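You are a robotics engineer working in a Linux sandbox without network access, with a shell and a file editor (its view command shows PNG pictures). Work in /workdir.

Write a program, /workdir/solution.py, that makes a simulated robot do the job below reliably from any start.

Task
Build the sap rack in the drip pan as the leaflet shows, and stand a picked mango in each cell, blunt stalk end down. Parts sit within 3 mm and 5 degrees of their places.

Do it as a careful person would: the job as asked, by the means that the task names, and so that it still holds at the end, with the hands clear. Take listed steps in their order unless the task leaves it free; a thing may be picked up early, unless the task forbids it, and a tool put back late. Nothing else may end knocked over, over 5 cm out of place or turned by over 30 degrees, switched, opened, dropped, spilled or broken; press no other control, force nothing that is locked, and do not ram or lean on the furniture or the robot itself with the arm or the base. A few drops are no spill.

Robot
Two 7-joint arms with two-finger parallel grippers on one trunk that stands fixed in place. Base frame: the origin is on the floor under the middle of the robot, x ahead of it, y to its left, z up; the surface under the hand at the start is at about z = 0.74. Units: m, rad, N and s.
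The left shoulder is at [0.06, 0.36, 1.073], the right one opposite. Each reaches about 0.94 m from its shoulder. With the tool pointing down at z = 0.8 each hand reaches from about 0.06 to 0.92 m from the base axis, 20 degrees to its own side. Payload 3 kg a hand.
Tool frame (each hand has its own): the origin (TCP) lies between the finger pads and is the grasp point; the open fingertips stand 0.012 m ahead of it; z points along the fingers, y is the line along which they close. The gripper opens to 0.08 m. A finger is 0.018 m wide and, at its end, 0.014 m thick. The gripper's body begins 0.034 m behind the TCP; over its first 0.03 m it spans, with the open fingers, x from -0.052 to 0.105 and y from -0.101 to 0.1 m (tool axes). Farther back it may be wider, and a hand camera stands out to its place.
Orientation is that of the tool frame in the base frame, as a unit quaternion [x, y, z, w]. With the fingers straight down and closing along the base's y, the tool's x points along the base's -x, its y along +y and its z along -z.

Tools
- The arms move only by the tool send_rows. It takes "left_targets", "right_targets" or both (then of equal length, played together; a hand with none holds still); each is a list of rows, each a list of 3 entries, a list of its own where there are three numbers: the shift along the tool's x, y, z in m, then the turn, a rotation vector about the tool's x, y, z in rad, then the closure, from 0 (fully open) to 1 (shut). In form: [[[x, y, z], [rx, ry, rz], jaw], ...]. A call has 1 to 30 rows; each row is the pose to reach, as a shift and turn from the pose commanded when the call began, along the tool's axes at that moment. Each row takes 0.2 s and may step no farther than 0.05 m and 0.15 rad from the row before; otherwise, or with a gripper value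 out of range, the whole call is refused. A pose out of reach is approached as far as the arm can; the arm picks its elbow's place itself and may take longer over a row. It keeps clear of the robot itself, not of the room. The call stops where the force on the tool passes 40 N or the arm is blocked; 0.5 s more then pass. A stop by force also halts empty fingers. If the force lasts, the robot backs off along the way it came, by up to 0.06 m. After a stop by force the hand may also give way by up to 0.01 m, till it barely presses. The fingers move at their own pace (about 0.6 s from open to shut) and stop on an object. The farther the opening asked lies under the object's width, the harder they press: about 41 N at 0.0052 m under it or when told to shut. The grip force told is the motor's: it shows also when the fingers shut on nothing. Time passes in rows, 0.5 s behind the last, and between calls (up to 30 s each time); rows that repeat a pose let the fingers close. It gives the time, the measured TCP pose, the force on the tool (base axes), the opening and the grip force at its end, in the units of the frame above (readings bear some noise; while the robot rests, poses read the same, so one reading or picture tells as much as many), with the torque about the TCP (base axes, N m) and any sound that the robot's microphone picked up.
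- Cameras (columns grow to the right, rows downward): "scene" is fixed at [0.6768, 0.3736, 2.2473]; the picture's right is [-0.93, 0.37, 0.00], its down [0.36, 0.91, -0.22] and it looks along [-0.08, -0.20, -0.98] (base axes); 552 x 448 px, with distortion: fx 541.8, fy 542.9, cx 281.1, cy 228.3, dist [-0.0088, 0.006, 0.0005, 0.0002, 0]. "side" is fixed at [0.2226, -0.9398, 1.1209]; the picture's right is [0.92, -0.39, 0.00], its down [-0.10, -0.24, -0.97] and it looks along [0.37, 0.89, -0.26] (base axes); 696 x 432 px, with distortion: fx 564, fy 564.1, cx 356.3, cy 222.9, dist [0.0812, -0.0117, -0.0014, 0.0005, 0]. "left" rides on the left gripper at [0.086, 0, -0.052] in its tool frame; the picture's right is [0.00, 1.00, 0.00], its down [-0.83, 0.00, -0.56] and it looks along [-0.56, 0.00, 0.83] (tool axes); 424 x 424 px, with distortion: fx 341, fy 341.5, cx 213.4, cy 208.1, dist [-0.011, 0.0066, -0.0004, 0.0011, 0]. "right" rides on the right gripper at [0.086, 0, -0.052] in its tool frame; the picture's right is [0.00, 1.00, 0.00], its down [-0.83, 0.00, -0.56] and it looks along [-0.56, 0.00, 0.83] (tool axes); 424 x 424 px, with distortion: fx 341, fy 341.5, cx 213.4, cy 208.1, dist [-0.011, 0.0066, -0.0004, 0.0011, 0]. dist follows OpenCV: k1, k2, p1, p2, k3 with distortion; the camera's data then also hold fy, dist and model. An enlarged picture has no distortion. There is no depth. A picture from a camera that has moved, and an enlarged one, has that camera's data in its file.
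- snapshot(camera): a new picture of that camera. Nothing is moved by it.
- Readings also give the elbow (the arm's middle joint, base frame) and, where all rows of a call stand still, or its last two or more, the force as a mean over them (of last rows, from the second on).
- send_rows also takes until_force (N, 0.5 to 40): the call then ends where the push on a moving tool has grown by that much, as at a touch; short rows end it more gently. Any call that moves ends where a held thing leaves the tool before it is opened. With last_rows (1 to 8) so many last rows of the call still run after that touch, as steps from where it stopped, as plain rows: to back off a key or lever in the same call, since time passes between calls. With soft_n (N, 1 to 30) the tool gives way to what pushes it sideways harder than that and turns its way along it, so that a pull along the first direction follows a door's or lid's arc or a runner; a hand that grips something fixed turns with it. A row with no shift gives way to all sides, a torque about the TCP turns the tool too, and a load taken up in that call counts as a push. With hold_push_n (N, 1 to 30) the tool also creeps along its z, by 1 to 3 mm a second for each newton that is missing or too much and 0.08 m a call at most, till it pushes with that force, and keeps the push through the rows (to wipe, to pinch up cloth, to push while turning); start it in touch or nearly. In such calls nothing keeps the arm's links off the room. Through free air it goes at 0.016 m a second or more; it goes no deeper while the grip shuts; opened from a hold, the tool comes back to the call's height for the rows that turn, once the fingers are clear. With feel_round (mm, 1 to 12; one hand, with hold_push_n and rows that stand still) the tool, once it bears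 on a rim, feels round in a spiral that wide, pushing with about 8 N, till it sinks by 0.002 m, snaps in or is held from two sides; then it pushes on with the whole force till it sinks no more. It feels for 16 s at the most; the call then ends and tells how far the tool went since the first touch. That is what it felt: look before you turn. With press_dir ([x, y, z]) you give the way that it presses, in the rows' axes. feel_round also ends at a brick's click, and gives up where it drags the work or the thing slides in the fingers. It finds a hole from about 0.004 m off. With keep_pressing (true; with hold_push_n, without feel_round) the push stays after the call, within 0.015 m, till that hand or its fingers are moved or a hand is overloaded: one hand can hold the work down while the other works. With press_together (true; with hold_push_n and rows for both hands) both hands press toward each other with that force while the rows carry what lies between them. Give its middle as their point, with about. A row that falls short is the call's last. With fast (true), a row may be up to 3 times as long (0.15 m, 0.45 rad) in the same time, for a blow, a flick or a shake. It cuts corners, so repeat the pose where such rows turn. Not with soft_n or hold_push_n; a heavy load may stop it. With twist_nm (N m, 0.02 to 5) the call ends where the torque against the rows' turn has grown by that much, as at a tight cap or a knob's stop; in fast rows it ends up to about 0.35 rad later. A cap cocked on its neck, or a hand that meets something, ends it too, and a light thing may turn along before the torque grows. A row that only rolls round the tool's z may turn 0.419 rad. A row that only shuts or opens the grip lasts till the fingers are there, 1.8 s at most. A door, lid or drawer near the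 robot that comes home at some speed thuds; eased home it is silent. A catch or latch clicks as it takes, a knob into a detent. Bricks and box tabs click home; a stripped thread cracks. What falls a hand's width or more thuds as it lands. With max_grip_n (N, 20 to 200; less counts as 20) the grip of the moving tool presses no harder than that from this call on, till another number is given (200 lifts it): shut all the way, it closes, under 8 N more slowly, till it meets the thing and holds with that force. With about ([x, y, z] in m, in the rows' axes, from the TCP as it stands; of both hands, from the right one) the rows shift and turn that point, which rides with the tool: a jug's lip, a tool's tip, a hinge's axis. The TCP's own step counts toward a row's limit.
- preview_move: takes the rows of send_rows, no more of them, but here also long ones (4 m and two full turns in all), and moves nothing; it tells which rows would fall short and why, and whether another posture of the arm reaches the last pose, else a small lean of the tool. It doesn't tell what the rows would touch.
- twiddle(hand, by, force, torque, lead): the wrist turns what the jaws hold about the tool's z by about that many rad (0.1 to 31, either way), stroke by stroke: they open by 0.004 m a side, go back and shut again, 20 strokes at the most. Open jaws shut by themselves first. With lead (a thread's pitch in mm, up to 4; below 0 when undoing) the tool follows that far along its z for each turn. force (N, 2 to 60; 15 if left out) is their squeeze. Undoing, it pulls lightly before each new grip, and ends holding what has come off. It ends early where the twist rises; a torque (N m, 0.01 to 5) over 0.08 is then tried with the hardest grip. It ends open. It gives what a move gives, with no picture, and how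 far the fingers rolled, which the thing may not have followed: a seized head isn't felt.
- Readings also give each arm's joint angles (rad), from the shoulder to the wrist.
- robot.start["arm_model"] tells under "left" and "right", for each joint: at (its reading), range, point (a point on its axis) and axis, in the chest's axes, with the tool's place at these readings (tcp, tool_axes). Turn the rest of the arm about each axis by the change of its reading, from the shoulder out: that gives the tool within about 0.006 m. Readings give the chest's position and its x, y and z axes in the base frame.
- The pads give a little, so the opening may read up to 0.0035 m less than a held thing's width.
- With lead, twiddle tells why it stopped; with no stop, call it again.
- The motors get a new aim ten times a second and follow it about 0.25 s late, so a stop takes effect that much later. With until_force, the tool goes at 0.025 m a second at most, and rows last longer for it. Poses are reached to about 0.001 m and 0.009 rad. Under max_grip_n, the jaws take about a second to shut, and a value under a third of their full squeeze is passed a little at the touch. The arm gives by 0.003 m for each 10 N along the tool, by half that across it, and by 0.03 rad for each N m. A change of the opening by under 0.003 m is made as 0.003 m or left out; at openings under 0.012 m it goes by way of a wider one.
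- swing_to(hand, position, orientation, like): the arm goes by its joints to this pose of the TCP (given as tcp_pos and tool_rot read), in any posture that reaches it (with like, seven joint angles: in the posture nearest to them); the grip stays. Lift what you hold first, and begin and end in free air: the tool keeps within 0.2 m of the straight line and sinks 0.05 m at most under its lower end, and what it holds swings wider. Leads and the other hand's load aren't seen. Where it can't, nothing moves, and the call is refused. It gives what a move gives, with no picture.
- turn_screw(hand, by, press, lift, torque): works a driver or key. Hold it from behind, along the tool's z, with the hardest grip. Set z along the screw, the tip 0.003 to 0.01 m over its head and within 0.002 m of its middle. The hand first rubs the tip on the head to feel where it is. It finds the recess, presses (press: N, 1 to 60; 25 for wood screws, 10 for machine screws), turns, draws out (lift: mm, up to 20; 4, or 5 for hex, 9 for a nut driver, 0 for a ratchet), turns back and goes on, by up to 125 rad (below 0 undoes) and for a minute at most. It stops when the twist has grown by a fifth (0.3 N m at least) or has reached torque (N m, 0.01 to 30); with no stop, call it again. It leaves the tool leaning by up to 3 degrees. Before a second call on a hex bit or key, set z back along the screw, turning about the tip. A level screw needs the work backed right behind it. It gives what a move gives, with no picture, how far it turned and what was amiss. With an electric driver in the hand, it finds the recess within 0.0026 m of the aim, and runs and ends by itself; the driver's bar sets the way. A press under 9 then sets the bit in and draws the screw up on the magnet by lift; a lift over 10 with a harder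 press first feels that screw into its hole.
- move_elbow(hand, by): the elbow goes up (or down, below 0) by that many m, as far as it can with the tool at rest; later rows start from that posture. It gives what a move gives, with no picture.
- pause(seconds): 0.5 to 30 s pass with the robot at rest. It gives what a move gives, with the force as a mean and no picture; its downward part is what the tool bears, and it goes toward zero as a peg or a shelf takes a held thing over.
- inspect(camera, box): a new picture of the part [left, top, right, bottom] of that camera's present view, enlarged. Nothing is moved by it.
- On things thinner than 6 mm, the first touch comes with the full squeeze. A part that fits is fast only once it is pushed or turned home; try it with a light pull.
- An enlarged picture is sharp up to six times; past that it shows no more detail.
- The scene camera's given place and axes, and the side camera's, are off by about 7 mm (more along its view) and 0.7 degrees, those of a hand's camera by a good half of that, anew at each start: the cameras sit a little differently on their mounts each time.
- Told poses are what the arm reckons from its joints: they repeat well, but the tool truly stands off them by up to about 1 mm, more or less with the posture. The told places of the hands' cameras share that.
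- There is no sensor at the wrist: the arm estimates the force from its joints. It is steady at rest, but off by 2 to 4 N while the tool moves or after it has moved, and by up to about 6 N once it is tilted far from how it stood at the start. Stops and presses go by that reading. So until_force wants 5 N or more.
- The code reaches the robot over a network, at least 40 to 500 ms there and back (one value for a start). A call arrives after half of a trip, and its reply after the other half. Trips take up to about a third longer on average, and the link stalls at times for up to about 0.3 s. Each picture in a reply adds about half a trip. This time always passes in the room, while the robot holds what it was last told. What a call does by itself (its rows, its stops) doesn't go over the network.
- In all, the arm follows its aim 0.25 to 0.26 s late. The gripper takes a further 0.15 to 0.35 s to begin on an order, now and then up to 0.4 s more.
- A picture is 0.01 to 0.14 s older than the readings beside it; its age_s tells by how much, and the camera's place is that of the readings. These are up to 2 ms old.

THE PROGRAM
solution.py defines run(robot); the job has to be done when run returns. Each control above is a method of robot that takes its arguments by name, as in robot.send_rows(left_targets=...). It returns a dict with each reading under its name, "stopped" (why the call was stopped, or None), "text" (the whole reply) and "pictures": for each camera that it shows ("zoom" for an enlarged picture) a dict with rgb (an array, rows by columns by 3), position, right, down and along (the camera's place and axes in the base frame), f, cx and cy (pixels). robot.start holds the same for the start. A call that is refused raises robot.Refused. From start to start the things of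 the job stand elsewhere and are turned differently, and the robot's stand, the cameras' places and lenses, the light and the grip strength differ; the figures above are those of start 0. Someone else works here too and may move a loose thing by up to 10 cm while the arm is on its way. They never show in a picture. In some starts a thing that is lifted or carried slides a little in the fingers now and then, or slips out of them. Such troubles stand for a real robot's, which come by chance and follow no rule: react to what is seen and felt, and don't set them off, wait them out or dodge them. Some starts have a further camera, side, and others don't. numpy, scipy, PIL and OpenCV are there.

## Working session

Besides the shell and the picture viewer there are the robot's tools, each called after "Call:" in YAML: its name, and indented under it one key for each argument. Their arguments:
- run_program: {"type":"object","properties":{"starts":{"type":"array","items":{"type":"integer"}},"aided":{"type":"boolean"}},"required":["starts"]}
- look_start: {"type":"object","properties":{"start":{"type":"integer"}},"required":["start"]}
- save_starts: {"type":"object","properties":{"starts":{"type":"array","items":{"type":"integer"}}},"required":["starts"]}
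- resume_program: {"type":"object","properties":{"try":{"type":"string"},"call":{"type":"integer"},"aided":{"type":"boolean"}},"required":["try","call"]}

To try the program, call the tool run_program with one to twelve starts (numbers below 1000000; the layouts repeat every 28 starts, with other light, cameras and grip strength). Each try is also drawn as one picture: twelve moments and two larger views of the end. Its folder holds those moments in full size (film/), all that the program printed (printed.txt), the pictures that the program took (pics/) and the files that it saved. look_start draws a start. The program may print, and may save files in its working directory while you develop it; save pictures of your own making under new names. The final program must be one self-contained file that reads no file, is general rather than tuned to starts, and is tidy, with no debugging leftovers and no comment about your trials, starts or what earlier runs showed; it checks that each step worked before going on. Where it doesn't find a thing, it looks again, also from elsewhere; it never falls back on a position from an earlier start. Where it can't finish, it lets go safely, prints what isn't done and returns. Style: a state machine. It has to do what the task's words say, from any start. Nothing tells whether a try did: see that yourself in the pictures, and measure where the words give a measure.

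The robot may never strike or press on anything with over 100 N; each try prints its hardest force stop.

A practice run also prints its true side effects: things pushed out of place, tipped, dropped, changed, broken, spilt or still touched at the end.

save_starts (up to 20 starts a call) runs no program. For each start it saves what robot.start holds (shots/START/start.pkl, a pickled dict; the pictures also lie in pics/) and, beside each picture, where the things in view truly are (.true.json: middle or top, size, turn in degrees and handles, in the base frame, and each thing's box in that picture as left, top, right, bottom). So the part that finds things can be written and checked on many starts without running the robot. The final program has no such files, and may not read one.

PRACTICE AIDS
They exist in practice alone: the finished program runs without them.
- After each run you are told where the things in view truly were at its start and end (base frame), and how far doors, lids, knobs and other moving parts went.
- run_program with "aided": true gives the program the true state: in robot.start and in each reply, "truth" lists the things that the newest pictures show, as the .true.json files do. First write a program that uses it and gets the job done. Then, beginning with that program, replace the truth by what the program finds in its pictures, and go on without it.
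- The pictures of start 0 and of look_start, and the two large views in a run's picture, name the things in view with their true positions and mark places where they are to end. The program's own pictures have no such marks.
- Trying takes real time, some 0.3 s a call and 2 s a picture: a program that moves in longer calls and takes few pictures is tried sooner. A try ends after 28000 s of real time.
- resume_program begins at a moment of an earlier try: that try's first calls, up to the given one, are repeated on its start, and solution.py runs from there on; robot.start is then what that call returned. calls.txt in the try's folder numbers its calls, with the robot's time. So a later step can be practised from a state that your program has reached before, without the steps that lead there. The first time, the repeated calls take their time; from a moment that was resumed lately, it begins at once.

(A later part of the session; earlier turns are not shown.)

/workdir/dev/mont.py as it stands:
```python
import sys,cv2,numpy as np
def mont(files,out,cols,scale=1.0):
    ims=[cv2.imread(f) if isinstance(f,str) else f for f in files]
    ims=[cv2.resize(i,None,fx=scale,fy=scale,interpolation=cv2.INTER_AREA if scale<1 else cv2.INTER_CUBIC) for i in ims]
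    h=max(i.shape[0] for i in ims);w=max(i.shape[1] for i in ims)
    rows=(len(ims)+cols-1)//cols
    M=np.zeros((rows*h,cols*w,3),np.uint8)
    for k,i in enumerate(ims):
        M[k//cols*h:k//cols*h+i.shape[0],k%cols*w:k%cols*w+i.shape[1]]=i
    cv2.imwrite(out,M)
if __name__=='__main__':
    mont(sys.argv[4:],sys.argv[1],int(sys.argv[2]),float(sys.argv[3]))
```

```bash
cd /workdir && cat src/e_room.py
```

```text
# ---------------------------------------------------------------- planning

HOVER = 0.13
TOUCH = 8           # N
HALVES = (0, np.pi)
MEETING_PLACE = shift(0.48, 0, TABLE + 0.32)
AWKWARD = 7.0       # costs of plans
NO_WAY = 50.0


@dataclass
class Grip:
    """The tool's pose in a thing's frame, the width between the fingers (0: shut), and their play round it."""
    frame: np.ndarray
    width: float
    play: float
    cost: float = 0.0
    askew: np.ndarray = None    # the pose in which the fingers come down, if closing them turns the thing

    def on(self, body, height=0.0):
        """The tool's pose on the thing, or drawn up so far from it without scraping a flat part's sides."""
        if self.askew is not None:
            return shift(z=height) @ body.pose @ self.askew
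        tool = body.pose @ self.frame
        return shift(*height * unit(UP - tool[2, 1] * tool[:3, 1])) @ tool


@dataclass
class Goal:
    """Where a thing is to go: a pose on a base (None: the table), and which seat of the rack that is."""
    base: Body
    frame: np.ndarray
    seat: int = None
    cost: float = 0.0

    @property
    def pose(self):
        return self.frame if self.base is None else self.base.pose @ self.frame

    @property
    def resting(self):
        """The thing's pose once it has been let go."""
        return self.pose if self.base else lying_mango(*self.frame[:2, 3], heading(self.frame), self.frame[2, 2] < 0)


@dataclass
class Plan:
    """An arm takes a thing by a grip and brings it to a goal, if it has one."""
    arm: Arm
    body: Body
    grip: Grip
    goal: Goal
    over_thing: np.ndarray      # the postures above the two ends
    over_goal: np.ndarray
    cost: float


def across_mango(x, lean, flip, under, yaw, roll):
    """The tool's pose with the fingers on both sides of a mango, and the mango's width between them."""
    frame = (shift(x * MM) @ turn(z=5 * DEG) @ turn(x=under) @ turn(z=yaw * DEG) @ turn(x=roll * DEG)
             @ shift(z=0.3 * abs(roll) * MM) @ turn(y=-lean * DEG) @ POINT_DOWN @ turn(z=flip))
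    skin = apply(inverse(frame), MANGO.pieces[0][0].points)
    between = skin[(abs(skin[:, ::2] - (0, MM)) < (9 * MM, 8 * MM)).all(axis=1), 1]
    return frame @ shift(y=(between.min() + between.max()) / 2), np.ptp(between)


def mango_grip(x, lean, flip, under, yaw=0, roll=0):
    """Fingers that come down askew turn a mango half way into line. Taken near its tip, it swings or slides."""
    frame, width = across_mango(x, lean, flip, under, yaw / 2, roll)
    askew, breadth = across_mango(x, lean, flip, under, yaw, roll)
    return Grip(frame, width, breadth - width + 12 * MM, (x / 15) ** 4 / 2 + (yaw / 14) ** 2 + abs(roll) / 6, askew)


def mango_grips(slanted):
    if slanted:
        ways = [mango_grip(*way) for way in product(
            (0, -16, -26), (-20, 0, 20, 38, 48), HALVES, HALVES, span(33, 11), (0, -10, 10, -18, 18))]
        return [way for way in ways if way.width + way.play < Arm.WIDE + 2 * MM]
    stances = ((48, np.pi), (38, np.pi), (26, np.pi), (10, np.pi), (20, 0), (5, 0))
    return [replace(mango_grip(x, lean, flip, under), cost=cost)
            for (x, cost), (lean, flip), under in product(((-15, 0), (-19, 1.5)), stances, HALVES)]


def rod_grips(slanted):
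    """The higher grips are for a rod that lies on the table."""
    return [Grip(shift(x * MM) @ turn(y=lean * DEG) @ shift(z=height) @ POINT_DOWN @ turn(z=flip),
                 ROD.thickness, 10 * MM, abs(lean) / 8 + abs(x) / 15 + (height - ROD.grip_height) / MM)
            for x, lean, height, flip in product(span(80 * slanted, 40), span(24, 12),
                                                 (ROD.grip_height, 6.6 * MM), HALVES)]


def face_grips(kind, slanted):
    stances = [(0, 0), (0, 12), (0, 24)]
    if slanted:
        stances += [(x, lean) for x in (20, 44) for lean in (12, 24, 36, 48, 60)]
    return [Grip(shift(side * x * MM, 0, kind.grip_height) @ turn(y=side * lean * DEG) @ POINT_DOWN @ turn(z=flip),
                 kind.thickness, 10 * MM, min(lean / 8, 2 + lean / 24))
            for (x, lean), side, flip in product(stances, (-1, 1), HALVES) if lean or side > 0]


@cache
def grips(kind, slanted=False):
    """The ways to hold a sort of thing with only the fingers meeting it. Slanted grips are for awkward places."""
    ways = mango_grips(slanted) if kind is MANGO else rod_grips(slanted) if kind is ROD else face_grips(kind, slanted)
    hand = np.array([row for row in hand_balls(0, 1) if row[2] < -0.03])
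    return [way for way in ways
            if distances(apply(way.frame, hand[:, :3]), hand[:, 3], kind.slabs, floor=-1) > -0.5 * MM]


def headlong(kind):
    """The frame on a flat part's upper edge that is upright when the part stands on its head."""
    return shift(z=kind.corners[:, 2].max()) @ turn(y=np.pi)


def foot_grips(kind):
    """The ways to take a flat part that stands on its head."""
    return [replace(way, frame=headlong(kind) @ way.frame) for way in grips(kind, slanted=True)]


def righting_grips(body):
    """The ways to take a low part that leans on something: upright fingers stand it on its edge as they close."""
    kind = body.kind
    foot = np.eye(4) if body.pose[2, 2] > 0 else headlong(kind)
    lean = np.arctan2(*(body.pose @ foot)[2, 1:3])
    if kind not in (RAIL, DIVIDER) or not 10 * DEG < abs(lean) < 55 * DEG:
        return []
    overhang = kind.corners[:, 2].max() * np.sin(lean)
    astride = foot @ turn(x=-lean) @ shift(y=-overhang / 2)
    stances = [shift(side * x * MM, 0, 15 * MM) @ POINT_DOWN @ turn(z=flip)
               for x, side, flip in product((88, 110) if kind is RAIL else (20, 42), (-1, 1), HALVES)]
    return [Grip(foot @ tool, kind.thickness, abs(overhang) + 12 * MM, 1.0, astride @ tool) for tool in stances]


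@cache
def edge_grips(kind):
    """The ways to take a part that lies flat, off its middle and with the fingertips short of its lower face.

    An end plate is too wide for the hand, so one finger's corner goes into a deep slot.
    """
    if kind is PLATE:
        stances = [(17 + 3.7 * np.cos(2 * lean * DEG) * np.sign(lean), lean, 3.7 * abs(np.sin(2 * lean * DEG)))
                   for lean in (45, -45, 32, -32)]
    elif kind is RAIL:
        stances = [(x, lean, 4.2) for x in (52, 88, 35, 110) for lean in (20, 0)]
    else:
        stances = [(49, 20, 4.2), (40, 0, 4.2), (29, 20, 4.2), (20, 0, 4.2)]
    width = (35 if kind is PLATE else 36) * MM
    return [Grip(turn(z=face) @ shift(side * x * MM, (2.5 - depth) * MM, width / 2) @ turn(x=-90 * DEG)
                 @ turn(y=side * lean * DEG) @ shift(-np.sign(side * lean) * 9 * MM, 0, 12.2 * MM) @ POINT_DOWN
                 @ turn(z=flip), width, 10 * MM, rank / 2)
            for (rank, (x, lean, depth)), side, face, flip in product(enumerate(stances), (-1, 1), HALVES, HALVES)]


def presses(body):
    """The ways to set the shut fingertips on a part that lies about flat."""
    return [Grip(inverse(body.pose) @ shift(*body.middle + x * MM * body.pose[:3, 0] + 16 * MM * UP) @ turn(z=yaw * DEG)
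                 @ turn(y=lean * DEG) @ POINT_DOWN, 0, 0, (abs(x) + abs(lean)) / 15)
            for x, yaw, lean in product((0, -42, 42), range(0, 360, 30), (0, -20, 20))]


def hemmed_in(kind, seat, free):
    """Whether a seat is an empty cell between two mangoes, while only these seats are free."""
    taken = set(range(len(kind.seats))) - set(free)
    return kind is MANGO and seat in free and {seat - 1, seat + 1} <= taken


class Room:
    """The things on the table, and the ways of the arms among them."""

    def __init__(self, arms, bodies=()):
        self.arms, self.bodies = arms, list(bodies)

    def all(self, kind):
        return [body for body in self.bodies if body.kind is kind]

    @property
    def pan(self):
        return self.all(PAN)[0]

    def add(self, body):
        self.bodies.append(body)
        if body.base:
            body.base.riders.append(body)

    def forget(self, body):
        body.rebase(None)
        self.bodies.remove(body)

    def missing(self, kind):
        return len(self.all(kind)) < len(kind.seats)

    def is_new(self, body):
        """Whether it is not just a known thing seen once more."""
        return all(np.linalg.norm(body.middle - other.middle) > 0.015 for other in self.all(body.kind))

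    def loose(self, kind):
        return [body for body in self.all(kind) if body.seat is None]

    def free_seats(self, kind):
        taken = [body.seat for body in self.all(kind)]
        return [seat for seat in range(len(kind.seats)) if seat not in taken]

    def steps_left(self):
        return [kind for kind in LEAFLET_ORDER if self.free_seats(kind)]

    def locked(self, kind):
        """Whether parts of a later step are in, so that those of this kind can no longer be moved."""
        return any(body.seat is not None for later in LEAFLET_ORDER[LEAFLET_ORDER.index(kind) + 1:-1]
                   for body in self.all(later))

    def seat_goals(self, kind, seats):
        """The ways round that a thing can sit. A mango set across the one diagonal of its cell slumps.

        Between two mangoes the fingers can't get all the way down, so there it is let go a little higher.
        """
        free = self.free_seats(kind)
        return [Goal(self.pan, shift(z=rise * MM) @ spun(kind.seats[seat], angle * DEG), seat,
                     cost + 5 * ramp(abs(angle % 180 - 135), 48, 10))
                for seat in seats for angle in range(0, 360, 15 if kind is MANGO else 180)
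                for rise, cost in (((24, 0), (36, 3)) if hemmed_in(kind, seat, free) else ((0, 0),))]

    def store_of(self, kind):
        return next(body for body in self.bodies if kind in dict(STORES.get(body.kind, ())))

    def empty_slots(self, kind, *leaving):
        """The frames in its store that could take a part of this kind."""
        store = self.store_of(kind)
        slabs = self.slabs(store, *leaving)
        return [frame for meant, frame in STORES[store.kind] if (meant is ROD) == (kind is ROD)
                and distances(apply(store.pose @ frame, kind.balls[:, :3]), 0, slabs) > 6 * MM]

    def slabs(self, *without):
        """The bulk of what is on the table, leaving out these bodies."""
        return [piece for body in self.bodies if body.base not in self.arms and body not in without
                for piece in body.slabs]

    def clearance(self, body):
        """How far the middle of a thing is from all else on the table."""
        return distances(body.middle[None], 0, self.slabs(body), floor=0)

    def obstacles(self, arm):
        """The same with the other arm's load."""
        return self.slabs() + [piece for body in arm.other.riders for piece in body.slabs]

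    def rate(self, arm, tools, openings, slabs):
        """The cost of coming straight down to each tool pose (inf: no way), and the posture above it."""
        tools, shut = np.array(tools), hand_balls(0, arm.side)
        balls = shut + np.multiply.outer(openings, hand_balls(1, arm.side) - shut)
        centres = np.einsum("nij,nkj->nki", tools[:, :3, :3], balls[..., :3]) + tools[:, None, :3, 3]
        wrists = tools[:, :3, 3] - 0.21 * tools[:, :3, 2]
        usable = np.linalg.norm(wrists - arm.shoulder, axis=1) < 0.83
        room = np.full(len(tools), 0.02)
        for rise in (0, 0.012, 0.025, 0.04, 0.06):
            room[usable] = np.minimum(room[usable], distances(centres[usable] + rise * UP, shut[:, 3], slabs))
            usable &= room > 0.5 * MM
        costs, postures = np.full(len(tools), np.inf), np.zeros((len(tools), 7))
        if usable.any():
            low, low_cost = arm.chain.solve(tools[usable])
            high, high_cost = arm.chain.follow(shift(z=HOVER) @ tools[usable], low)
            apart = np.min([distances(*arm.links(low), slabs),
                            distances(*arm.balls(low, arm.WIDE), arm.other.parked, floor=0),
                            distances(*arm.balls(high, arm.WIDE), arm.other.parked)], axis=0)
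            costs[usable] = (np.maximum(low_cost, high_cost) + arm.reluctance(high)
                             + 6 * ramp(room[usable], 6 * MM, 0) ** 2
                             + np.where(apart > 0.01, 4 * ramp(apart, 0.05, 0.01), np.inf))
            postures[usable] = high
        return costs, postures

    def plan(self, body, goals, ways=None):
        """The easiest way to bring the thing to one of the goals, or None."""
        if not goals:
            return None
        slabs, best = self.slabs(body), None
        held = isinstance(body.base, Arm)
        if held:
            ways = [Grip(inverse(body.frame), body.base.opening, 10 * MM)]
        ways = ways or grips(body.kind, slanted=goals[0].seat is None)
        for arm in [body.base] if held else self.arms:
            costs, over_thing = np.zeros(1), [None]
            if not held:
                costs, over_thing = self.rate(arm, [way.on(body) for way in ways],
                                              [way.width + way.play for way in ways], slabs)
            costs += [way.cost for way in ways]
            pairs = [(i, goal) for i in np.argsort(costs)[:16] if np.isfinite(costs[i]) for goal in goals]
            if not pairs:
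                continue
            totals, over_goal = self.rate(arm, [goal.pose @ ways[i].frame for i, goal in pairs],
                                          [ways[i].width + 7 * MM for i, _ in pairs], slabs)
            totals += [costs[i] + goal.cost for i, goal in pairs]
            k = totals.argmin()
            if totals[k] < (best.cost if best else np.inf):
                i, goal = pairs[k]
                best = Plan(arm, body, ways[i], goal, over_thing[i], over_goal[k], totals[k])
        return best

    def foreseen(self, kind, filled=()):
        """The room once the steps before this kind's are done and these of its seats are filled."""
        later = Room(self.arms, [b for b in self.bodies if b.kind not in LEAFLET_ORDER or b.seat is not None])
        for earlier in LEAFLET_ORDER[:LEAFLET_ORDER.index(kind)]:
            later.bodies += [Body(earlier, earlier.seats[seat], self.pan) for seat in self.free_seats(earlier)]
        later.bodies += [Body(kind, kind.seats[seat], self.pan) for seat in filled]
        return later

    def cost_to_seat(self, body, seats, filled=()):
        plan = self.foreseen(body.kind, filled).plan(body, self.seat_goals(body.kind, seats))
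        return plan.cost if plan else NO_WAY

    def next_move(self, kind):
        """Plan to fill the next seat from one end of the rack, with a thing that the later seats can spare."""
        loose, free = self.loose(kind), self.free_seats(kind)
        first = ([body for body in loose if body.base in self.arms]
                 or [body for body in loose if body.base is self.pan] or loose)
        orders, options = [free, free[::-1]][:len(free)], []
        gapless = [seats for seats in orders
                   if not any(hemmed_in(kind, seat, seats[i:]) for i, seat in enumerate(seats))]
        for seats in gapless or orders:
            plans = [self.plan(body, self.seat_goals(kind, seats[:1])) if body in first else None for body in loose]
            costs = [[plan.cost if plan else NO_WAY * (1 if body in first else 10)
                      for body, plan in zip(loose, plans)]]
            costs += [[min(self.cost_to_seat(body, [seats[i]], seats[:i]), 2 * AWKWARD) for body in loose]
                      for i in range(1, len(loose))]
            rows, columns = linear_sum_assignment(costs)
            options.append((np.array(costs)[rows, columns].sum(), loose[columns[0]], plans[columns[0]], seats[:1]))
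        _, body, plan, seats = min(options, key=lambda option: option[0])
        if plan is None:
            return next(filter(None, (self.detour(other, seats) for other in [body] + first)), None)
        return plan.cost > AWKWARD and self.detour(body, seats, plan.cost) or plan

    def free_spots(self, body):
        """Places on the table with room for a thing; the best come first."""
        back = self.all(LEAFLET)[0].pose[0, 3]
        spots = grid(back - np.arange(0.16, 0.5, 0.08), self.pan.pose[1, 3] + span(0.48, 0.08), [TABLE + 0.05])
        room = distances(spots[:, None], 0, self.slabs(body), floor=0)
        merit = np.minimum(room, 0.14) - 0.1 * np.linalg.norm(spots - body.pose[:3, 3], axis=1)
        return spots[[i for i in np.argsort(-merit) if room[i] > 0.09][:15], :2]

    def spare_places(self, body):
        """The empty slots of its store or, for a mango, free spots on the table."""
        if body.kind is not MANGO:
            return [Goal(self.store_of(body.kind), spun(frame, angle))
                    for frame, angle in product(self.empty_slots(body.kind, body), HALVES)]
        attitude = turn(x=np.pi * (body.pose[2, 2] < 0))
        if body.base in self.arms:      # the hand stays upright, however the mango has turned in it
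            tool = inverse(body.frame)
            lean = np.clip(np.arcsin(tool[0, 2]), -20 * DEG, 20 * DEG)
            attitude = shift(tool[0, 3]) @ turn(y=-lean) @ POINT_DOWN @ turn(z=np.pi * (tool[0, 0] > 0)) @ body.frame
        return [Goal(None, lying_mango(x, y, np.arctan2(y - arm.shoulder[1], x), False) @ attitude)
                for x, y in self.free_spots(body) for arm in self.arms]

    def detour(self, body, seats, least=NO_WAY):
        """Plan to put a thing down at a place from where it gets to one of the seats at less than this cost."""
        best = None
        for goal in self.spare_places(body):
            plan = self.plan(body, [goal])
            onward = plan and self.cost_to_seat(Body(body.kind, goal.resting), seats)
            if plan and plan.cost + onward < least:
                best, least = plan, plan.cost + onward
                if onward < AWKWARD / 2:
                    break
        return best

    def rescue(self, body):
        """Plan to bring a fallen part to its seat or its store; failing that, to get it off the table at all."""
        due = self.free_seats(body.kind) if body.kind is self.steps_left()[0] else []
        seats = self.seat_goals(body.kind, due)
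        plan = (self.plan(body, seats) or self.plan(body, self.spare_places(body))
                or self.plan(body, seats, grips(body.kind, slanted=True) + righting_grips(body)))
        if plan or body.kind is ROD:
            return plan
        return self.pick_up(body, self.slabs(body)) or self.drag_clear(body)

    def pick_up(self, body, slabs):
        """Plan to take a flat part in a way that only serves to pass it to the other hand."""
        ways, plans = edge_grips(body.kind) + foot_grips(body.kind) + righting_grips(body), []
        for arm in self.arms:
            costs, postures = self.rate(arm, [way.on(body, 2.5 * MM) for way in ways],
                                        [way.width + way.play for way in ways], slabs)
            plans += [Plan(arm, body, way, None, posture, None, cost + way.cost)
                      for way, posture, cost in zip(ways, postures, costs) if np.isfinite(cost)]
        return min(plans, key=lambda plan: plan.cost, default=None)

    def drag_clear(self, body):
        """Plan to draw a part that lies about flat to a place where the fingers can get at its edges."""
        normal = body.pose[:3, 1] * np.sign(body.pose[2, 1])
        if normal[2] < np.cos(40 * DEG):
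            return None
        foot = (*body.middle[:2], body.corners[:, 2].min() + body.kind.thickness / 2)
        flat = shift(*foot) @ turn(*np.cross(normal, UP)) @ shift(*-body.middle) @ body.pose
        slabs, centres, goals = self.slabs(body), apply(body.pose, body.kind.balls[:, :3]), []
        for length, bearing in product((0.03, 0.06, 0.09), np.arange(0, 360, 30) * DEG):
            way = length * np.array([np.cos(bearing), np.sin(bearing), 0])
            room = distances(centres + np.linspace(0 * way, way, 20)[:, None], 0, slabs, floor=0)
            onward = (room.min() > min(room[0], 4 * MM) - 2 * MM
                      and self.pick_up(Body(body.kind, shift(*way) @ flat), slabs))
            if onward:
                goals.append(Goal(None, shift(*way) @ body.pose, cost=onward.cost + 20 * length))
        return self.plan(body, goals, presses(body))

    def second_grip(self, body):
        """The best grip for the free hand on a held part, clear of the hand that holds it."""
        giver, ways = body.base, grips(body.kind, slanted=True)
        held, free = hand_balls(giver.opening + 0.01, giver.side), hand_balls(0.025, -giver.side)
        rooms = np.array([min(clearance((apply(body.frame @ way.frame @ shift(z=-back), free[:, :3]), free[:, 3]),
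                                        (held[:, :3], held[:, 3])) for back in (0, 0.02, 0.05)) for way in ways])
        costs = [way.cost for way in ways] + 8 * ramp(rooms, 0.02, 0.005) + np.where(rooms > 0.005, 0, np.inf)
        if not np.isfinite(costs.min()):
            raise Setback(f"the other hand has no room to take the {body.kind.name}")
        return ways[costs.argmin()]

    def meet(self, body, grip):
        """Bring a held part into free air, and the other hand up to it, ready to take it by this grip."""
        giver, taker = body.base, body.base.other
        places = np.array([MEETING_PLACE @ turn(z=yaw) @ turn(y=pitch) @ turn(x=roll) for yaw, pitch, roll
                           in grid(range(0, 360, 30), (-30, 0, 30), (-75, -45, -15, 15, 45, 75)) * DEG])
        costs, postures = 0, []
        for arm, tools in ((giver, places @ inverse(body.frame)), (taker, places @ grip.frame)):
            near, near_cost = arm.chain.solve(tools)
            far, far_cost = arm.chain.follow(tools @ shift(z=-HOVER), near)
            crossed = ramp(arm.side * (tools @ shift(z=-2 * HOVER))[:, 1, 3], 0.12, 0)
            costs = costs + np.maximum(near_cost, far_cost) + arm.reluctance(far) + 2 * AWKWARD * crossed
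            postures.append(np.stack([near, far], axis=1))
        for i in [i for i in np.argsort(costs) if np.isfinite(costs[i])]:
            giving, taking = postures[0][i, :1], postures[1][i]
            balls = giver.balls(giving, giver.opening, giver.load()), taker.balls(taking, taker.opening)
            if min(*clearance(balls[0], taker.links(taking)), *clearance(balls[1], giver.links(giving)),
                   *distances(*balls[0], self.slabs()), *distances(*balls[1], self.slabs())) > 0.05:
                self.travel(giver, giving[0])
                self.travel(taker, taking[1])
                return
        raise Setback(f"the hands can't meet to pass the {body.kind.name}")

    def route(self, arm, posture):
        """The postures by which the arm gets to this one, over whatever stands in the way.

        An empty hand's way may cross the other arm: with no stop there, the robot itself goes round it.
        """
        slabs, load, chain = self.obstacles(arm), arm.load(), arm.chain
        other = arm.other.balls(arm.other.joints[None], arm.other.opening)

        def room(start, end):
            centres, radii = arm.balls(np.linspace(start, end, 40), arm.opening, load)
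            return min(distances(centres, radii, slabs).min(), clearance((centres, radii), other).min() if load else 1)

        ends = np.array([arm.joints, posture])
        least = min(0.034, *(room(end, end) for end in ends)) - 4 * MM
        for wanted, (rise, back) in product((0.06, least) if load else (least,),
                                            ((0, 0), (0.06, 0), (0.12, 0.04), (0.2, 0.1), (0.3, 0.2))):
            up, over = ends if not rise else np.clip(
                chain.follow(shift(-back, 0, rise) @ chain.forward(ends)[0], ends)[0],
                chain.low + 0.15, chain.high - 0.15)
            legs = [(ends[0], up, least), (up, over, wanted), (over, posture, least)]
            legs = [(a, b, needed) for a, b, needed in legs if abs(b - a).max() > 0.02]
            if all(room(a, b) > needed for a, b, needed in legs):
                stops = [stop for a, b, _ in legs for stop in np.linspace(a, b, int(abs(b - a).max() / 1.5) + 2)[1:]]
                return [stop for stop in stops[:-1]
                        if load or clearance(arm.balls(stop[None], arm.opening), other).min() > 0.03] + stops[-1:]
        raise NoWay(f"the {arm.name} arm has no clear way")

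    def travel(self, arm, posture):
        try:
            for stop in self.route(arm, posture):
                arm.swing(stop)
        except Setback:
            arm.grudges.append((posture, 2 * AWKWARD))
            raise

    def visit(self, arm, tools, costs=0.0, reserved=()):
        """Take the arm to the easiest of the tool poses. Gives whether any could be reached."""
        postures, strain = arm.chain.solve(np.array(tools))
        balls, other = arm.balls(postures, arm.opening, arm.load()), arm.other.bulk(arm.other.joints)
        room = distances(*balls, self.obstacles(arm) + other + list(reserved))
        passing = np.min([distances(*arm.balls(between, arm.opening), other)
                          for between in np.linspace(arm.joints, postures, 9)[1:-1]], axis=0)
        costs = (costs + strain + 0.2 * abs(postures - arm.joints).max(axis=1) + 6 * ramp(passing, 0.02, -0.06)
                 + np.where(room > 0.03, 2 * ramp(room, 0.08, 0.03), np.inf))
        for _ in range(3):
            best = (costs + arm.reluctance(postures)).argmin()
            if not np.isfinite(costs[best]):
                break
            try:
                self.travel(arm, postures[best])
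                return True
            except NoWay:
                costs[best] = np.inf
        return False

    def watch(self, holder, point):
        """Bring the other camera to where it sees the holder's load from the side, down to this point."""
        arm, tools, costs = holder.other, [], []
        lowered = holder.chain.follow((shift(z=-HOVER) @ holder.pose)[None], holder.joints[None])[0][0]
        centres, radii = holder.links(np.array([holder.joints, lowered]))
        for bearing, dip, roll in product(range(0, 360, 15), (15, 30, 45), range(0, 360, 90)):
            camera = turn(z=bearing * DEG) @ turn(x=-(90 + dip) * DEG) @ turn(z=roll * DEG)
            squareness = abs(camera[:3, 2] @ holder.pose[:3, 1])
            tool = arm.aim(camera @ inverse(arm.mount), point + HOVER / 3 * UP, 0.38)
            sight = np.linspace(point + HOVER / 2 * UP, (tool @ arm.mount)[:3, 3], 8)
            if squareness > 0.45 and (np.linalg.norm(sight[:, None, None] - centres, axis=-1) > radii + 0.04).all():
                tools.append(tool)
                costs.append(8 * (1 - squareness))
        arm.set_opening(arm.WIDE)
        return bool(tools) and self.visit(arm, tools, np.array(costs), holder.bulk(lowered))

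    def overlook(self, arm, body, side=0):
        """Bring the camera over a long thing, or to one side of it, so that it lies across the picture."""
        tools, costs = [], []
        for roll, lean in product((-120, -90, -60, 60, 90, 120), (30, 20, 10) if side else (0,)):
            sway = -side * lean * DEG - np.sign(roll) * 28 * DEG * abs(side)
            rotation = turn(z=heading(body.pose)) @ turn(x=sway) @ turn(z=roll * DEG) @ POINT_DOWN
            tools.append(arm.aim(rotation, body.pose[:3, 3] + 0.06 * UP, 0.34 if side else 0.3))
            costs.append(abs(side) * (abs(roll) == 90) - lean / 10)
        return self.visit(arm, tools, np.array(costs))

    def park(self, arm):
        """Take the arm to its rest. If it finds no way, the hand first goes a part of it in a straight line."""
        way = (arm.chain.forward(arm.rest[None])[0][0] - arm.pose)[:3, 3]
        if np.linalg.norm(way) > 0.01:
            try:
                self.travel(arm, arm.rest)
            except NoWay:
                arm.line(shift(*0.4 * way) @ arm.pose, 0.01, until_force=2 * TOUCH)
                self.travel(arm, arm.rest)
```

View /workdir/runs/072_start243/film.png

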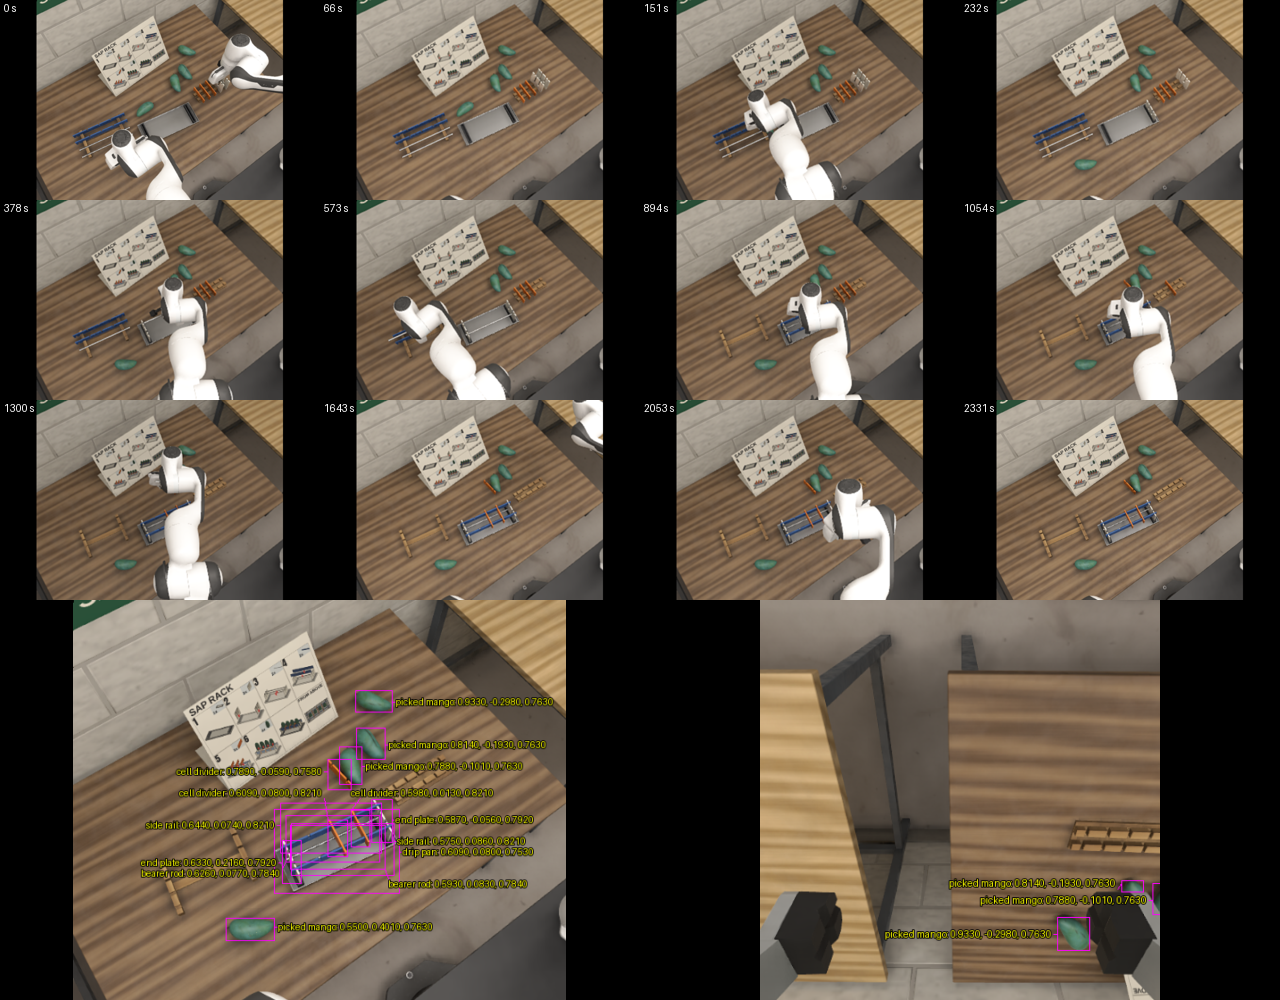

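```bash
cd /workdir && cat dev/rep.py; cat dev/res.py; grep -n "FIT\|fit" runs/072_start243/debug.txt | tail -12 | cut -c1-200
```

```text
# offline: rebuild Views from a run's log
import sys; sys.path.insert(0,'/workdir/dev')
from lib import *
import pickle
from mont import mont
np.set_printoptions(precision=2,suppress=True,linewidth=200)
def v6(T):
    v=to_vector(T); return np.r_[v[:3]/MM,v[3:]/DEG]
class R: pass
def load(run):
    st,log=pickle.load(open(f'runs/{run}/log.pkl','rb'))
    r=R(); r.start=st; job=Job(r); link=job.arms[0].link; arms={a.name:a for a in job.arms}; views={}
    for i,(c,k,rep) in enumerate(log,1):
        if 'left_tcp_pos' in rep: link.readings=rep
        if c=='inspect' and k['camera'] in arms: views[i]=View(next(iter(rep['pictures'].values())),arms[k['camera']])
    return job,views,log
class Replay:
    """A robot that gives the logged replies in order."""
    class Refused(Exception): pass
    def __init__(s,run):
        s.start,s.log=pickle.load(open(f'runs/{run}/log.pkl','rb')); s.i=0
    def __getattr__(s,name):
        def f(**k):
            while s.log[s.i][0]!=name and name=='inspect':
                s.i+=1
            if s.log[s.i][0]!=name: return next(r for c,_,r in s.log[s.i::-1] if 'left_tcp_pos' in r and c!='inspect')
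            s.i+=1; return s.log[s.i-1][2]
        return f
def overlay(view,bodies,scene=(),fingers=False,scale=2):
    im=cv2.resize(np.ascontiguousarray(view.picture['rgb'][...,::-1]),None,fx=scale,fy=scale,interpolation=cv2.INTER_CUBIC)
    scene=list(scene)+[b for body in bodies for b in [body]+body.riders if b not in scene]
    sc=view.screens(scene)
    items=[(sh,view.place_of(b)@l,sc) for b in bodies for sh,l in b.pieces(without=bodies)]
    if fingers: items.append((finger_shape(view.opening)[0],view.tool,[]))
    for shape,fr,sc in items:
        e=view.edges(shape,fr,sc); m=view.match(shape,fr,sc,0.6*MM)
        if m is None: continue
        for p,o,g in zip(e[1],e[3],m.confirmed):
            cv2.circle(im,tuple(int(round(x)) for x in (p+0.5)*scale-0.5),1 if scale>1 else 0,((0,255,0) if g else (0,0,255)) if o else (255,255,0),-1)
    return im

KINDS={k.name:k for k in (PLATE,ROD,RAIL,DIVIDER,MANGO,PAN,STAND,REST,LEAFLET)}; KINDS['mango*']=GRIPPED_MANGO
_cache={}
def refit(run,n):
    """job, free, views, scene as they were before fit number n of a run."""
    if run not in _cache:
        _cache.clear(); _cache[run]=pickle.load(open(f'runs/{run}/log.pkl','rb')),pickle.load(open(f'runs/{run}/fits.pkl','rb'))
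    (st,log),fits=_cache[run]; F=fits[n]
    r=R(); r.start=st; job=Job(r); link=job.arms[0].link; arms={a.name:a for a in job.arms}
    for a in job.arms: a.mount,a.cast=F['arms'][a.name]
    def at(i):
        link.readings=next((rep for c,k,rep in log[i-1::-1] if 'left_tcp_pos' in rep),st)
    def view(i):
        at(i); v=View(next(iter(log[i-1][2]['pictures'].values())),arms[log[i-1][1]['camera']]); at(F['call']); return v
    views=[]
    for i,told in F['views']:
        v=view(i); v.told=v.tool=told; views.append(v)
    B=[Body(KINDS[k],f) for k,f,_,_ in F['bodies']]
    for b,(_,_,base,seat) in zip(B,F['bodies']):
        b.seat=seat
        if base is not None: b.base=arms[base] if isinstance(base,str) else B[base]; b.base.riders.append(b)
    job.room.bodies=B; job.view=view; job.log=log
    return job,{B[i]:l for i,l in F['free'].items()},views,B


# ---- practice only: go on from the state before fit RES_FIT of run RES_RUN
_run0 = run
def run(robot):
    st, _ = _pickle.load(open(f'/workdir/runs/{RES_RUN}/log.pkl', 'rb')); F = _pickle.load(open(f'/workdir/runs/{RES_RUN}/fits.pkl', 'rb'))[RES_FIT]
    now = robot.start; robot.start = {**st, **{k: v for k, v in now.items() if k != 'pictures'}}
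    K = {k.name: k for k in LEAFLET_ORDER + FIXTURES}
    init = Job.__init__
    def _init(self, robot):
        init(self, robot); arms = {a.name: a for a in self.arms}
        for a in self.arms: a.mount, a.cast = F['arms'][a.name]
        B = [Body(K[k], f) for k, f, _, _ in F['bodies']]
        for b, (_, _, base, seat) in zip(B, F['bodies']):
            b.seat = seat
            if base is not None: b.base = arms[base] if isinstance(base, str) else B[base]; b.base.riders.append(b)
        self.room.bodies = B; self.calibrated = True
    Job.__init__ = _init
    _run0(robot)
1814:[1017] fit1202 cell divider share 0.00 moved [ 0.1   0.01  0.01 -0.07  0.    0.  ] at [ 644.43 -168.51  747.9 ] -2.4
1815:[1017] fit1203 cell divider share 0.00 moved [ 0.06  0.01  0.01 -0.07  0.    0.  ] at [ 644.49 -168.51  747.91] -2.4
1816:[1017] fit1204 cell divider share 0.02 moved [-0.7   0.02  0.    0.03 -0.    0.03] at [ 616.12 -168.12  747.91] -2.3
1817:[1017] fit1205 cell divider share 0.57 moved [-0.56  1.93 -1.32  8.87 -0.19  0.46] at [789.52 -64.31 775.8 ] -173.2
1818:[1017] fit1206 cell divider share 0.56 moved [-0.52  2.6   1.06  9.03  0.31  0.95] at [789.37 -64.15 777.54] -173.6
1819:[1017] fit1207 cell divider share 0.80 moved [-0.99  3.59 -0.62 16.    1.24  1.95] at [789.77 -61.31 771.81] -174.5
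1820:[1017] fit1208 cell divider share 0.36 moved [-0.3   3.25 -0.02  7.81 -2.68 -1.41] at [771.14 -60.18 738.35] -171.7
1821:[1017] fit1209 cell divider share 0.31 moved [ 0.86  5.52  1.4  12.42 -5.03 -2.41] at [770.89 -61.76 735.09] -172.4
1822:[1017] fit1210 cell divider share 0.34 moved [ 0.82  2.67 -0.67  7.44 -6.63 -3.13] at [769.43 -60.78 741.43] -172.6
1823:[1017] fit1211 cell divider share 0.16 moved [-0.95 -1.52 -0.37 -4.47  0.57  2.16] at [743.78 -58.26 783.51] 68.7
1824:[1017] fit1212 cell divider share 0.19 moved [ 0.2  -1.27  0.37 -2.99 -0.96 -0.4 ] at [742.23 -59.55 786.32] 71.5
1825:[1017] fit1213 cell divider share 0.14 moved [ 0.51 -0.36 -0.5  -1.09 -3.92 -0.21] at [747.3  -55.91 782.74] 69.5
```

```bash
cd /workdir && cat src/d_arm.py
```

```text
# ---------------------------------------------------------------- arms

class Chain:
    """An arm's kinematics, for many postures at once."""
    EASY = np.array([0, 0.2, 0, 2.0, 0, 0.9, -0.785])
    STRAIN = np.array([0.3, 0.3, 1.0, 0.1, 0.3, 0.1, 0.05])
    SEEDS = np.array([[swivel, 0.3, 0, 2.0, wrist, 0.9, roll] for roll in (-2.9, -0.8, 1.3)
                      for swivel, wrist in ((0, 0), (0.6, -1.2), (0.6, 1.2))])

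    def __init__(self, model, chest):
        self.home = np.array(model["at"])
        self.low, self.high = np.array(model["range"]).T
        self.low[3] = 0.55      # at a straighter elbow the arm has no reach to spare
        self.axes, self.points = unit(np.array(model["axis"])), np.array(model["point"]) + chest
        self.tool = pose(Rotation.from_matrix(np.array(model["tool_axes"]).T).as_matrix(),
                         np.array(model["tcp"]) + chest)

    def forward(self, joints):
        """Tool poses, and the joints' axes and places."""
        frames = np.tile(np.eye(4), (len(joints), 1, 1))
        axes, points = [], []
        for axis, point, angle in zip(self.axes, self.points, (joints - self.home).T):
            axes.append(frames[:, :3, :3] @ axis)
            points.append(frames[:, :3, :3] @ point + frames[:, :3, 3])
            skew, angle = np.cross(np.eye(3), axis), angle[:, None, None]
            frames[:, :3, :3] @= np.eye(3) + np.sin(angle) * skew + (1 - np.cos(angle)) * (skew @ skew)
            frames[:, :3, 3] = points[-1] - frames[:, :3, :3] @ point
        return frames @ self.tool, np.stack(axes, axis=1), np.stack(points, axis=1)

    def follow(self, targets, joints, steps=12, ease=0.0):
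        """Postures that reach the targets from those given, and their costs (inf: out of reach)."""
        for step in range(steps + 1):
            tools, axes, points = self.forward(joints)
            twist = Rotation.from_matrix(targets[:, :3, :3] @ tools[:, :3, :3].transpose(0, 2, 1))
            error = np.c_[targets[:, :3, 3] - tools[:, :3, 3], 0.3 * twist.as_rotvec()]
            if step == steps:
                break
            slopes = np.concatenate([np.cross(axes, tools[:, None, :3, 3] - points), 0.3 * axes], axis=2)
            drift = self.STRAIN * (self.EASY - joints) + 3 * (
                np.maximum(self.low + 0.4 - joints, 0) - np.maximum(joints - self.high + 0.4, 0))
            drift *= ease * (step < steps - 6)
            rest = error - (drift[:, None] @ slopes)[:, 0]
            change = drift + (slopes @ np.linalg.solve(
                slopes.transpose(0, 2, 1) @ slopes + 3e-4 * np.eye(6), rest[..., None]))[..., 0]
            change /= np.maximum(1, abs(change).max(axis=1, keepdims=True) / 0.4)
            joints = np.clip(joints + change, self.low, self.high)
        room = np.minimum(joints - self.low, self.high - joints).min(axis=1)
        wrung, wrist_straight = abs(joints[:, 0]) - 1.5, 0.25 - joints[:, 5]
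        cost = ((self.STRAIN * (joints - self.EASY) ** 2).sum(axis=1)
                + (15, 4, 4) @ np.maximum([0.35 - room, wrung, wrist_straight], 0))
        return joints, np.where((np.linalg.norm(error, axis=1) < MM) & (room > 0.15), cost, np.inf)

    def solve(self, targets):
        """The easiest posture for each target, and its cost."""
        count, rows = len(self.SEEDS), np.arange(len(targets))
        joints, cost = self.follow(np.repeat(targets, count, axis=0),
                                   np.tile(self.SEEDS, (len(targets), 1)), steps=30, ease=0.3)
        best = rows * count + cost.reshape(-1, count).argmin(axis=1)
        return joints[best], cost[best]


def hand_balls(opening, side):
    """Centres and radii of balls that fill the hand and the wrist, in the tool frame."""
    half = opening / MM / 2
    rows = [(0, y, z, 20.5) for y in np.linspace(-85, 85, 13) for z in (-53, -70, -88)]
    rows += [(x, y, -41, 7) for x in (-11, 11) for y in np.linspace(-91, 91, 15)]
    rows += [(-44, y, z, 10) for y in (-9, 9) for z in (-52, -72)]
    rows += [(92, y, -63, 19.5) for y in (-3, 3)] + [(x, 0, 0.4 * x - 105, 7) for x in (35, 50, 65)]
    rows += [(0, 0, z, 46) for z in (-140, -175, -210, -245)]
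    rows += [(-45, 45 * side, -130, 34), (-62, 62 * side, -125, 31),
             (0, -70 * side, -120, 18), (0, -95 * side, -105, 18)]
    for finger in (-1, 1):
        rows += [(x, finger * (half + 7.5), z, 7.5) for x in (-3.5, 3.5) for z in (4.5, -3)]
        rows += [(0, finger * (half + 14), -13, 9), (0, finger * (half + 18), -25, 9.5)]
    return np.array(rows) * MM


def clearance(first, second):
    """For each pair of postures, the least distance between two sets of balls (centres, radii)."""
    apart = np.linalg.norm(first[0][..., None, :] - second[0][..., None, :, :], axis=-1)
    return (apart - first[1][:, None] - second[1]).min(axis=(-2, -1))


def distances(centres, radii, slabs, floor=TABLE):
    """For each set of balls, the least distance to the table and the slabs."""
    least = (centres[..., 2] - radii).min(axis=-1) - floor
    for frame, half, rounding in slabs:
        outside = abs(apply(inverse(frame), centres)) - half
        apart = np.linalg.norm(np.maximum(outside, 0), axis=-1) + np.minimum(outside.max(axis=-1), 0)
        least = np.minimum(least, (apart - radii).min(axis=-1) - rounding)
    return least


class Setback(Exception):
    """A step did not work out."""


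class NoWay(Setback):
    """A move could not even begin."""


class Arm:
    """One arm with its gripper and camera. `link` holds the robot and its latest readings."""
    MOUNT = shift(0.086, 0, -0.052) @ turn(y=-34.2 * DEG) @ turn(z=90 * DEG)
    WIDE, HALF_OPEN = 0.08, 0.05

    def __init__(self, link, name):
        self.link, self.name = link, name
        self.side = 1 if name == "left" else -1
        start = link.robot.start
        self.chain = Chain(start["arm_model"][name], np.array(start["chest position"]))
        self.shoulder = self.chain.points[1]
        self.lens = start["pictures"][name]
        self.mount, self.cast = self.MOUNT, np.zeros(2)
        self.closure = self.load_width = 0.0
        self.riders = []
        self.grudges = []
        self.rest = self.chain.solve((shift(0.3, self.side * 0.58, TABLE + 0.44) @ POINT_DOWN)[None])[0][0]
        self.parked = self.bulk(self.rest)

    @property
    def other(self):
        return next(arm for arm in self.link.arms if arm is not self)

    def read(self, key):
        return np.array(self.link.readings[f"{self.name}_{key}"])

    @property
    def pose(self):
        return pose(Rotation.from_quat(self.read("tool_rot")).as_matrix(), self.read("tcp_pos"))

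    @property
    def joints(self):
        return self.read("joint angles")

    @property
    def opening(self):
        return float(self.read("gripper_width"))

    @property
    def squeeze(self):
        return float(self.read("grip_force"))

    def links(self, joints):
        """Centres and radii of balls that fill the forearm, for each posture."""
        _, axes, points = self.chain.forward(joints)
        elbow, wrist, hinge = points[:, 3], points[:, 5], axes[:, 5]
        centres = [elbow + (wrist - elbow) * f for f in np.linspace(0, 0.8, 6)]
        centres += [wrist - self.side * hinge * across - (wrist - elbow) * back
                    for across, back in ((0, 0), (0.07, 0), (0.07, 0.2), (0.05, 0.4))]
        return np.stack(centres, axis=1), np.array([0.075] * 3 + [0.06] * 3 + [0.058] * 4)

    def balls(self, joints, opening, load=()):
        """The same for the forearm, the hand and its load."""
        tools, (links, radii) = self.chain.forward(joints)[0], self.links(joints)
        carried = np.concatenate([hand_balls(opening, self.side), np.reshape(load, (-1, 4))])
        centres = np.einsum("nij,kj->nki", tools[:, :3, :3], carried[:, :3]) + tools[:, None, :3, 3]
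        return np.concatenate([centres, links], axis=1), np.r_[carried[:, 3], radii]

    def bulk(self, joints):
        """Balls round the arm in a posture, wide enough for the robot to let the other arm near them."""
        (tool,), _, (points,) = self.chain.forward(joints[None])
        elbow, wrist = points[3], points[5]
        return [ball(*point / MM, radius) for point, radius in (
            (self.shoulder, 205), (self.shoulder - 0.2 * UP, 150), (elbow, 150), ((elbow + wrist) / 2, 130),
            (wrist, 130), (apply(tool, (0, 0, -0.06)), 130))]

    def reluctance(self, postures):
        """A cost for postures like those that have led to trouble; half of it if only the wrist differs."""
        return sum(cost / 2 * (abs(postures - joints)[:, :count].max(axis=1) < 0.3)
                   for joints, cost in self.grudges for count in (4, 7))

    def reaches(self, tool):
        return np.isfinite(self.chain.solve(tool[None])[1][0])

    def load(self):
        return [(*apply(body.frame, row[:3]), row[3]) for body in self.riders for row in body.kind.balls]

    def send(self, steps, **options):
        """Send shifts and turns as rows. Gives why they were stopped, or None."""
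        rows = [[list(map(float, step[:3])), list(map(float, step[3:])), self.closure] for step in steps]
        return self.link.call("send_rows", **{f"{self.name}_targets": rows}, **options)["stopped"]

    def line(self, target, step=0.025, **options):
        """Move the tool straight to the target. Gives why it was stopped, or None."""
        while True:
            way = to_vector(inverse(self.pose) @ target)
            count = int(max(np.linalg.norm(way[:3]) / step, np.linalg.norm(way[3:]) / 0.1)) + 1
            stopped = self.send([way * i / count for i in range(1, min(count, 30) + 1)], **options)
            if stopped or count <= 30:
                return stopped

    def glide(self, target, step=0.025, **options):
        """Move straight through free air. A stop that leaves no force behind was noise in the reading."""
        force = self.read("force")
        for _ in range(3):
            stopped = self.line(target, step, **options)
            if gap(self.pose, target)[0] < 3 * MM:
                return
            if stopped and np.linalg.norm(self.read("force") - force) > 5:
                break
        raise Setback(f"the {self.name} hand did not get to its goal: {stopped or 'it fell short'}")

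    def settle(self, target):
        """Take up what is left of the way to a near target."""
        for _ in range(3):
            distance, angle = gap(self.pose, target)
            if distance < 0.35 * MM and angle < 0.2 * DEG:
                break
            self.glide(target, 0.01)

    def swing(self, joints, halvings=2):
        """Go to a posture by the joints; in shorter legs if the robot finds no way."""
        tool = self.chain.forward(joints[None])[0][0]
        try:
            reply = self.link.call("swing_to", hand=self.name, position=tool[:3, 3].tolist(),
                                   orientation=Rotation.from_matrix(tool[:3, :3]).as_quat().tolist(),
                                   like=joints.tolist())
        except NoWay:
            if not halvings or abs(joints - self.joints).max() < 0.2:
                raise
            self.swing((self.joints + joints) / 2, halvings - 1)
            self.swing(joints, halvings - 1)
            return
        if reply["stopped"]:
            raise Setback(f"the {self.name} arm was stopped: {reply['stopped']}")

    def set_opening(self, width, **options):
        self.closure = float(np.clip(1 - width / self.WIDE, 0, 1))
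        self.send(np.zeros((2, 6)), **options)

    def close_gently(self, width):
        """Take a soft thing with about 10 N. The fingers close in one go: a bare touch can make them snatch."""
        self.set_opening(width - 6.1 * MM, max_grip_n=20)
        self.tighten()

    def tighten(self):
        """Make a gentle grip that is too loose a little firmer, by the least steps that the gripper makes."""
        for _ in range(3):
            if self.squeeze < 6.5:
                self.set_opening(self.WIDE * (1 - self.closure) - (3.1 + (self.squeeze < 1.5)) * MM)

    def take(self, body, grip):
        """Close the fingers on a thing, which then rides with the hand."""
        self.load_width = grip.width
        if body.kind is MANGO:
            self.close_gently(grip.width)
        else:
            self.set_opening(0, max_grip_n=45)
        if not self.holds:
            raise Setback(f"the fingers missed the {body.kind.name}")
        body.rebase(self)
        body.frame = inverse(grip.frame)

    @property
    def holds(self):
        """Whether the fingers press on something as wide as what they took."""
        return self.squeeze > 1.5 and abs(self.opening - self.load_width) < 0.2 * self.load_width + 1.5 * MM

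    def aim(self, rotation, point, distance):
        """The tool pose with this orientation whose camera sees the point clear of the fingers."""
        seen_at = apply(self.mount, unit(np.array([0, -0.1, 1])) * distance)
        return pose(rotation[:3, :3], point - rotation[:3, :3] @ seen_at)

    def look(self, points=None, margin=0.012):
        """A picture of the whole view, or enlarged on the points."""
        size = np.array(self.lens["rgb"].shape[1::-1])
        low, high = np.zeros(2), size
        if points is not None:
            local = apply(inverse(self.pose @ self.mount), points)
            depth = np.maximum(local[:, 2:], 0.03)
            pixels = local[:, :2] / depth * self.lens["f"] + (self.lens["cx"], self.lens["cy"])
            border = margin * self.lens["f"] / depth
            low, high = np.clip((pixels - border).min(0), 0, size), np.clip((pixels + border).max(0), 0, size)
        half = max((high - low).max(), size.max() / 5) / 2
        middle = np.clip((low + high) / 2, half, size - half)
        box = [int(round(v)) for v in (*(middle - half), *(middle + half))]
        reply = self.link.call("inspect", camera=self.name, box=box)
        return View(next(iter(reply["pictures"].values())), self)


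class Link:
    """The robot and its latest readings."""

    def __init__(self, robot):
        self.robot, self.readings = robot, robot.start
        self.arms = [Arm(self, "right"), Arm(self, "left")]

    def call(self, control, **arguments):
        """Use a control and keep its readings. A refusal or a lost load is a setback."""
        try:
            reply = getattr(self.robot, control)(**arguments)
        except self.robot.Refused as refusal:
            raise NoWay(f"{control} was refused: {refusal}") from refusal
        if "left_tcp_pos" in reply:
            self.readings = reply
        if "left the tool" in (reply.get("stopped") or ""):
            raise Setback("a thing has slipped out of the fingers")
        return reply
```

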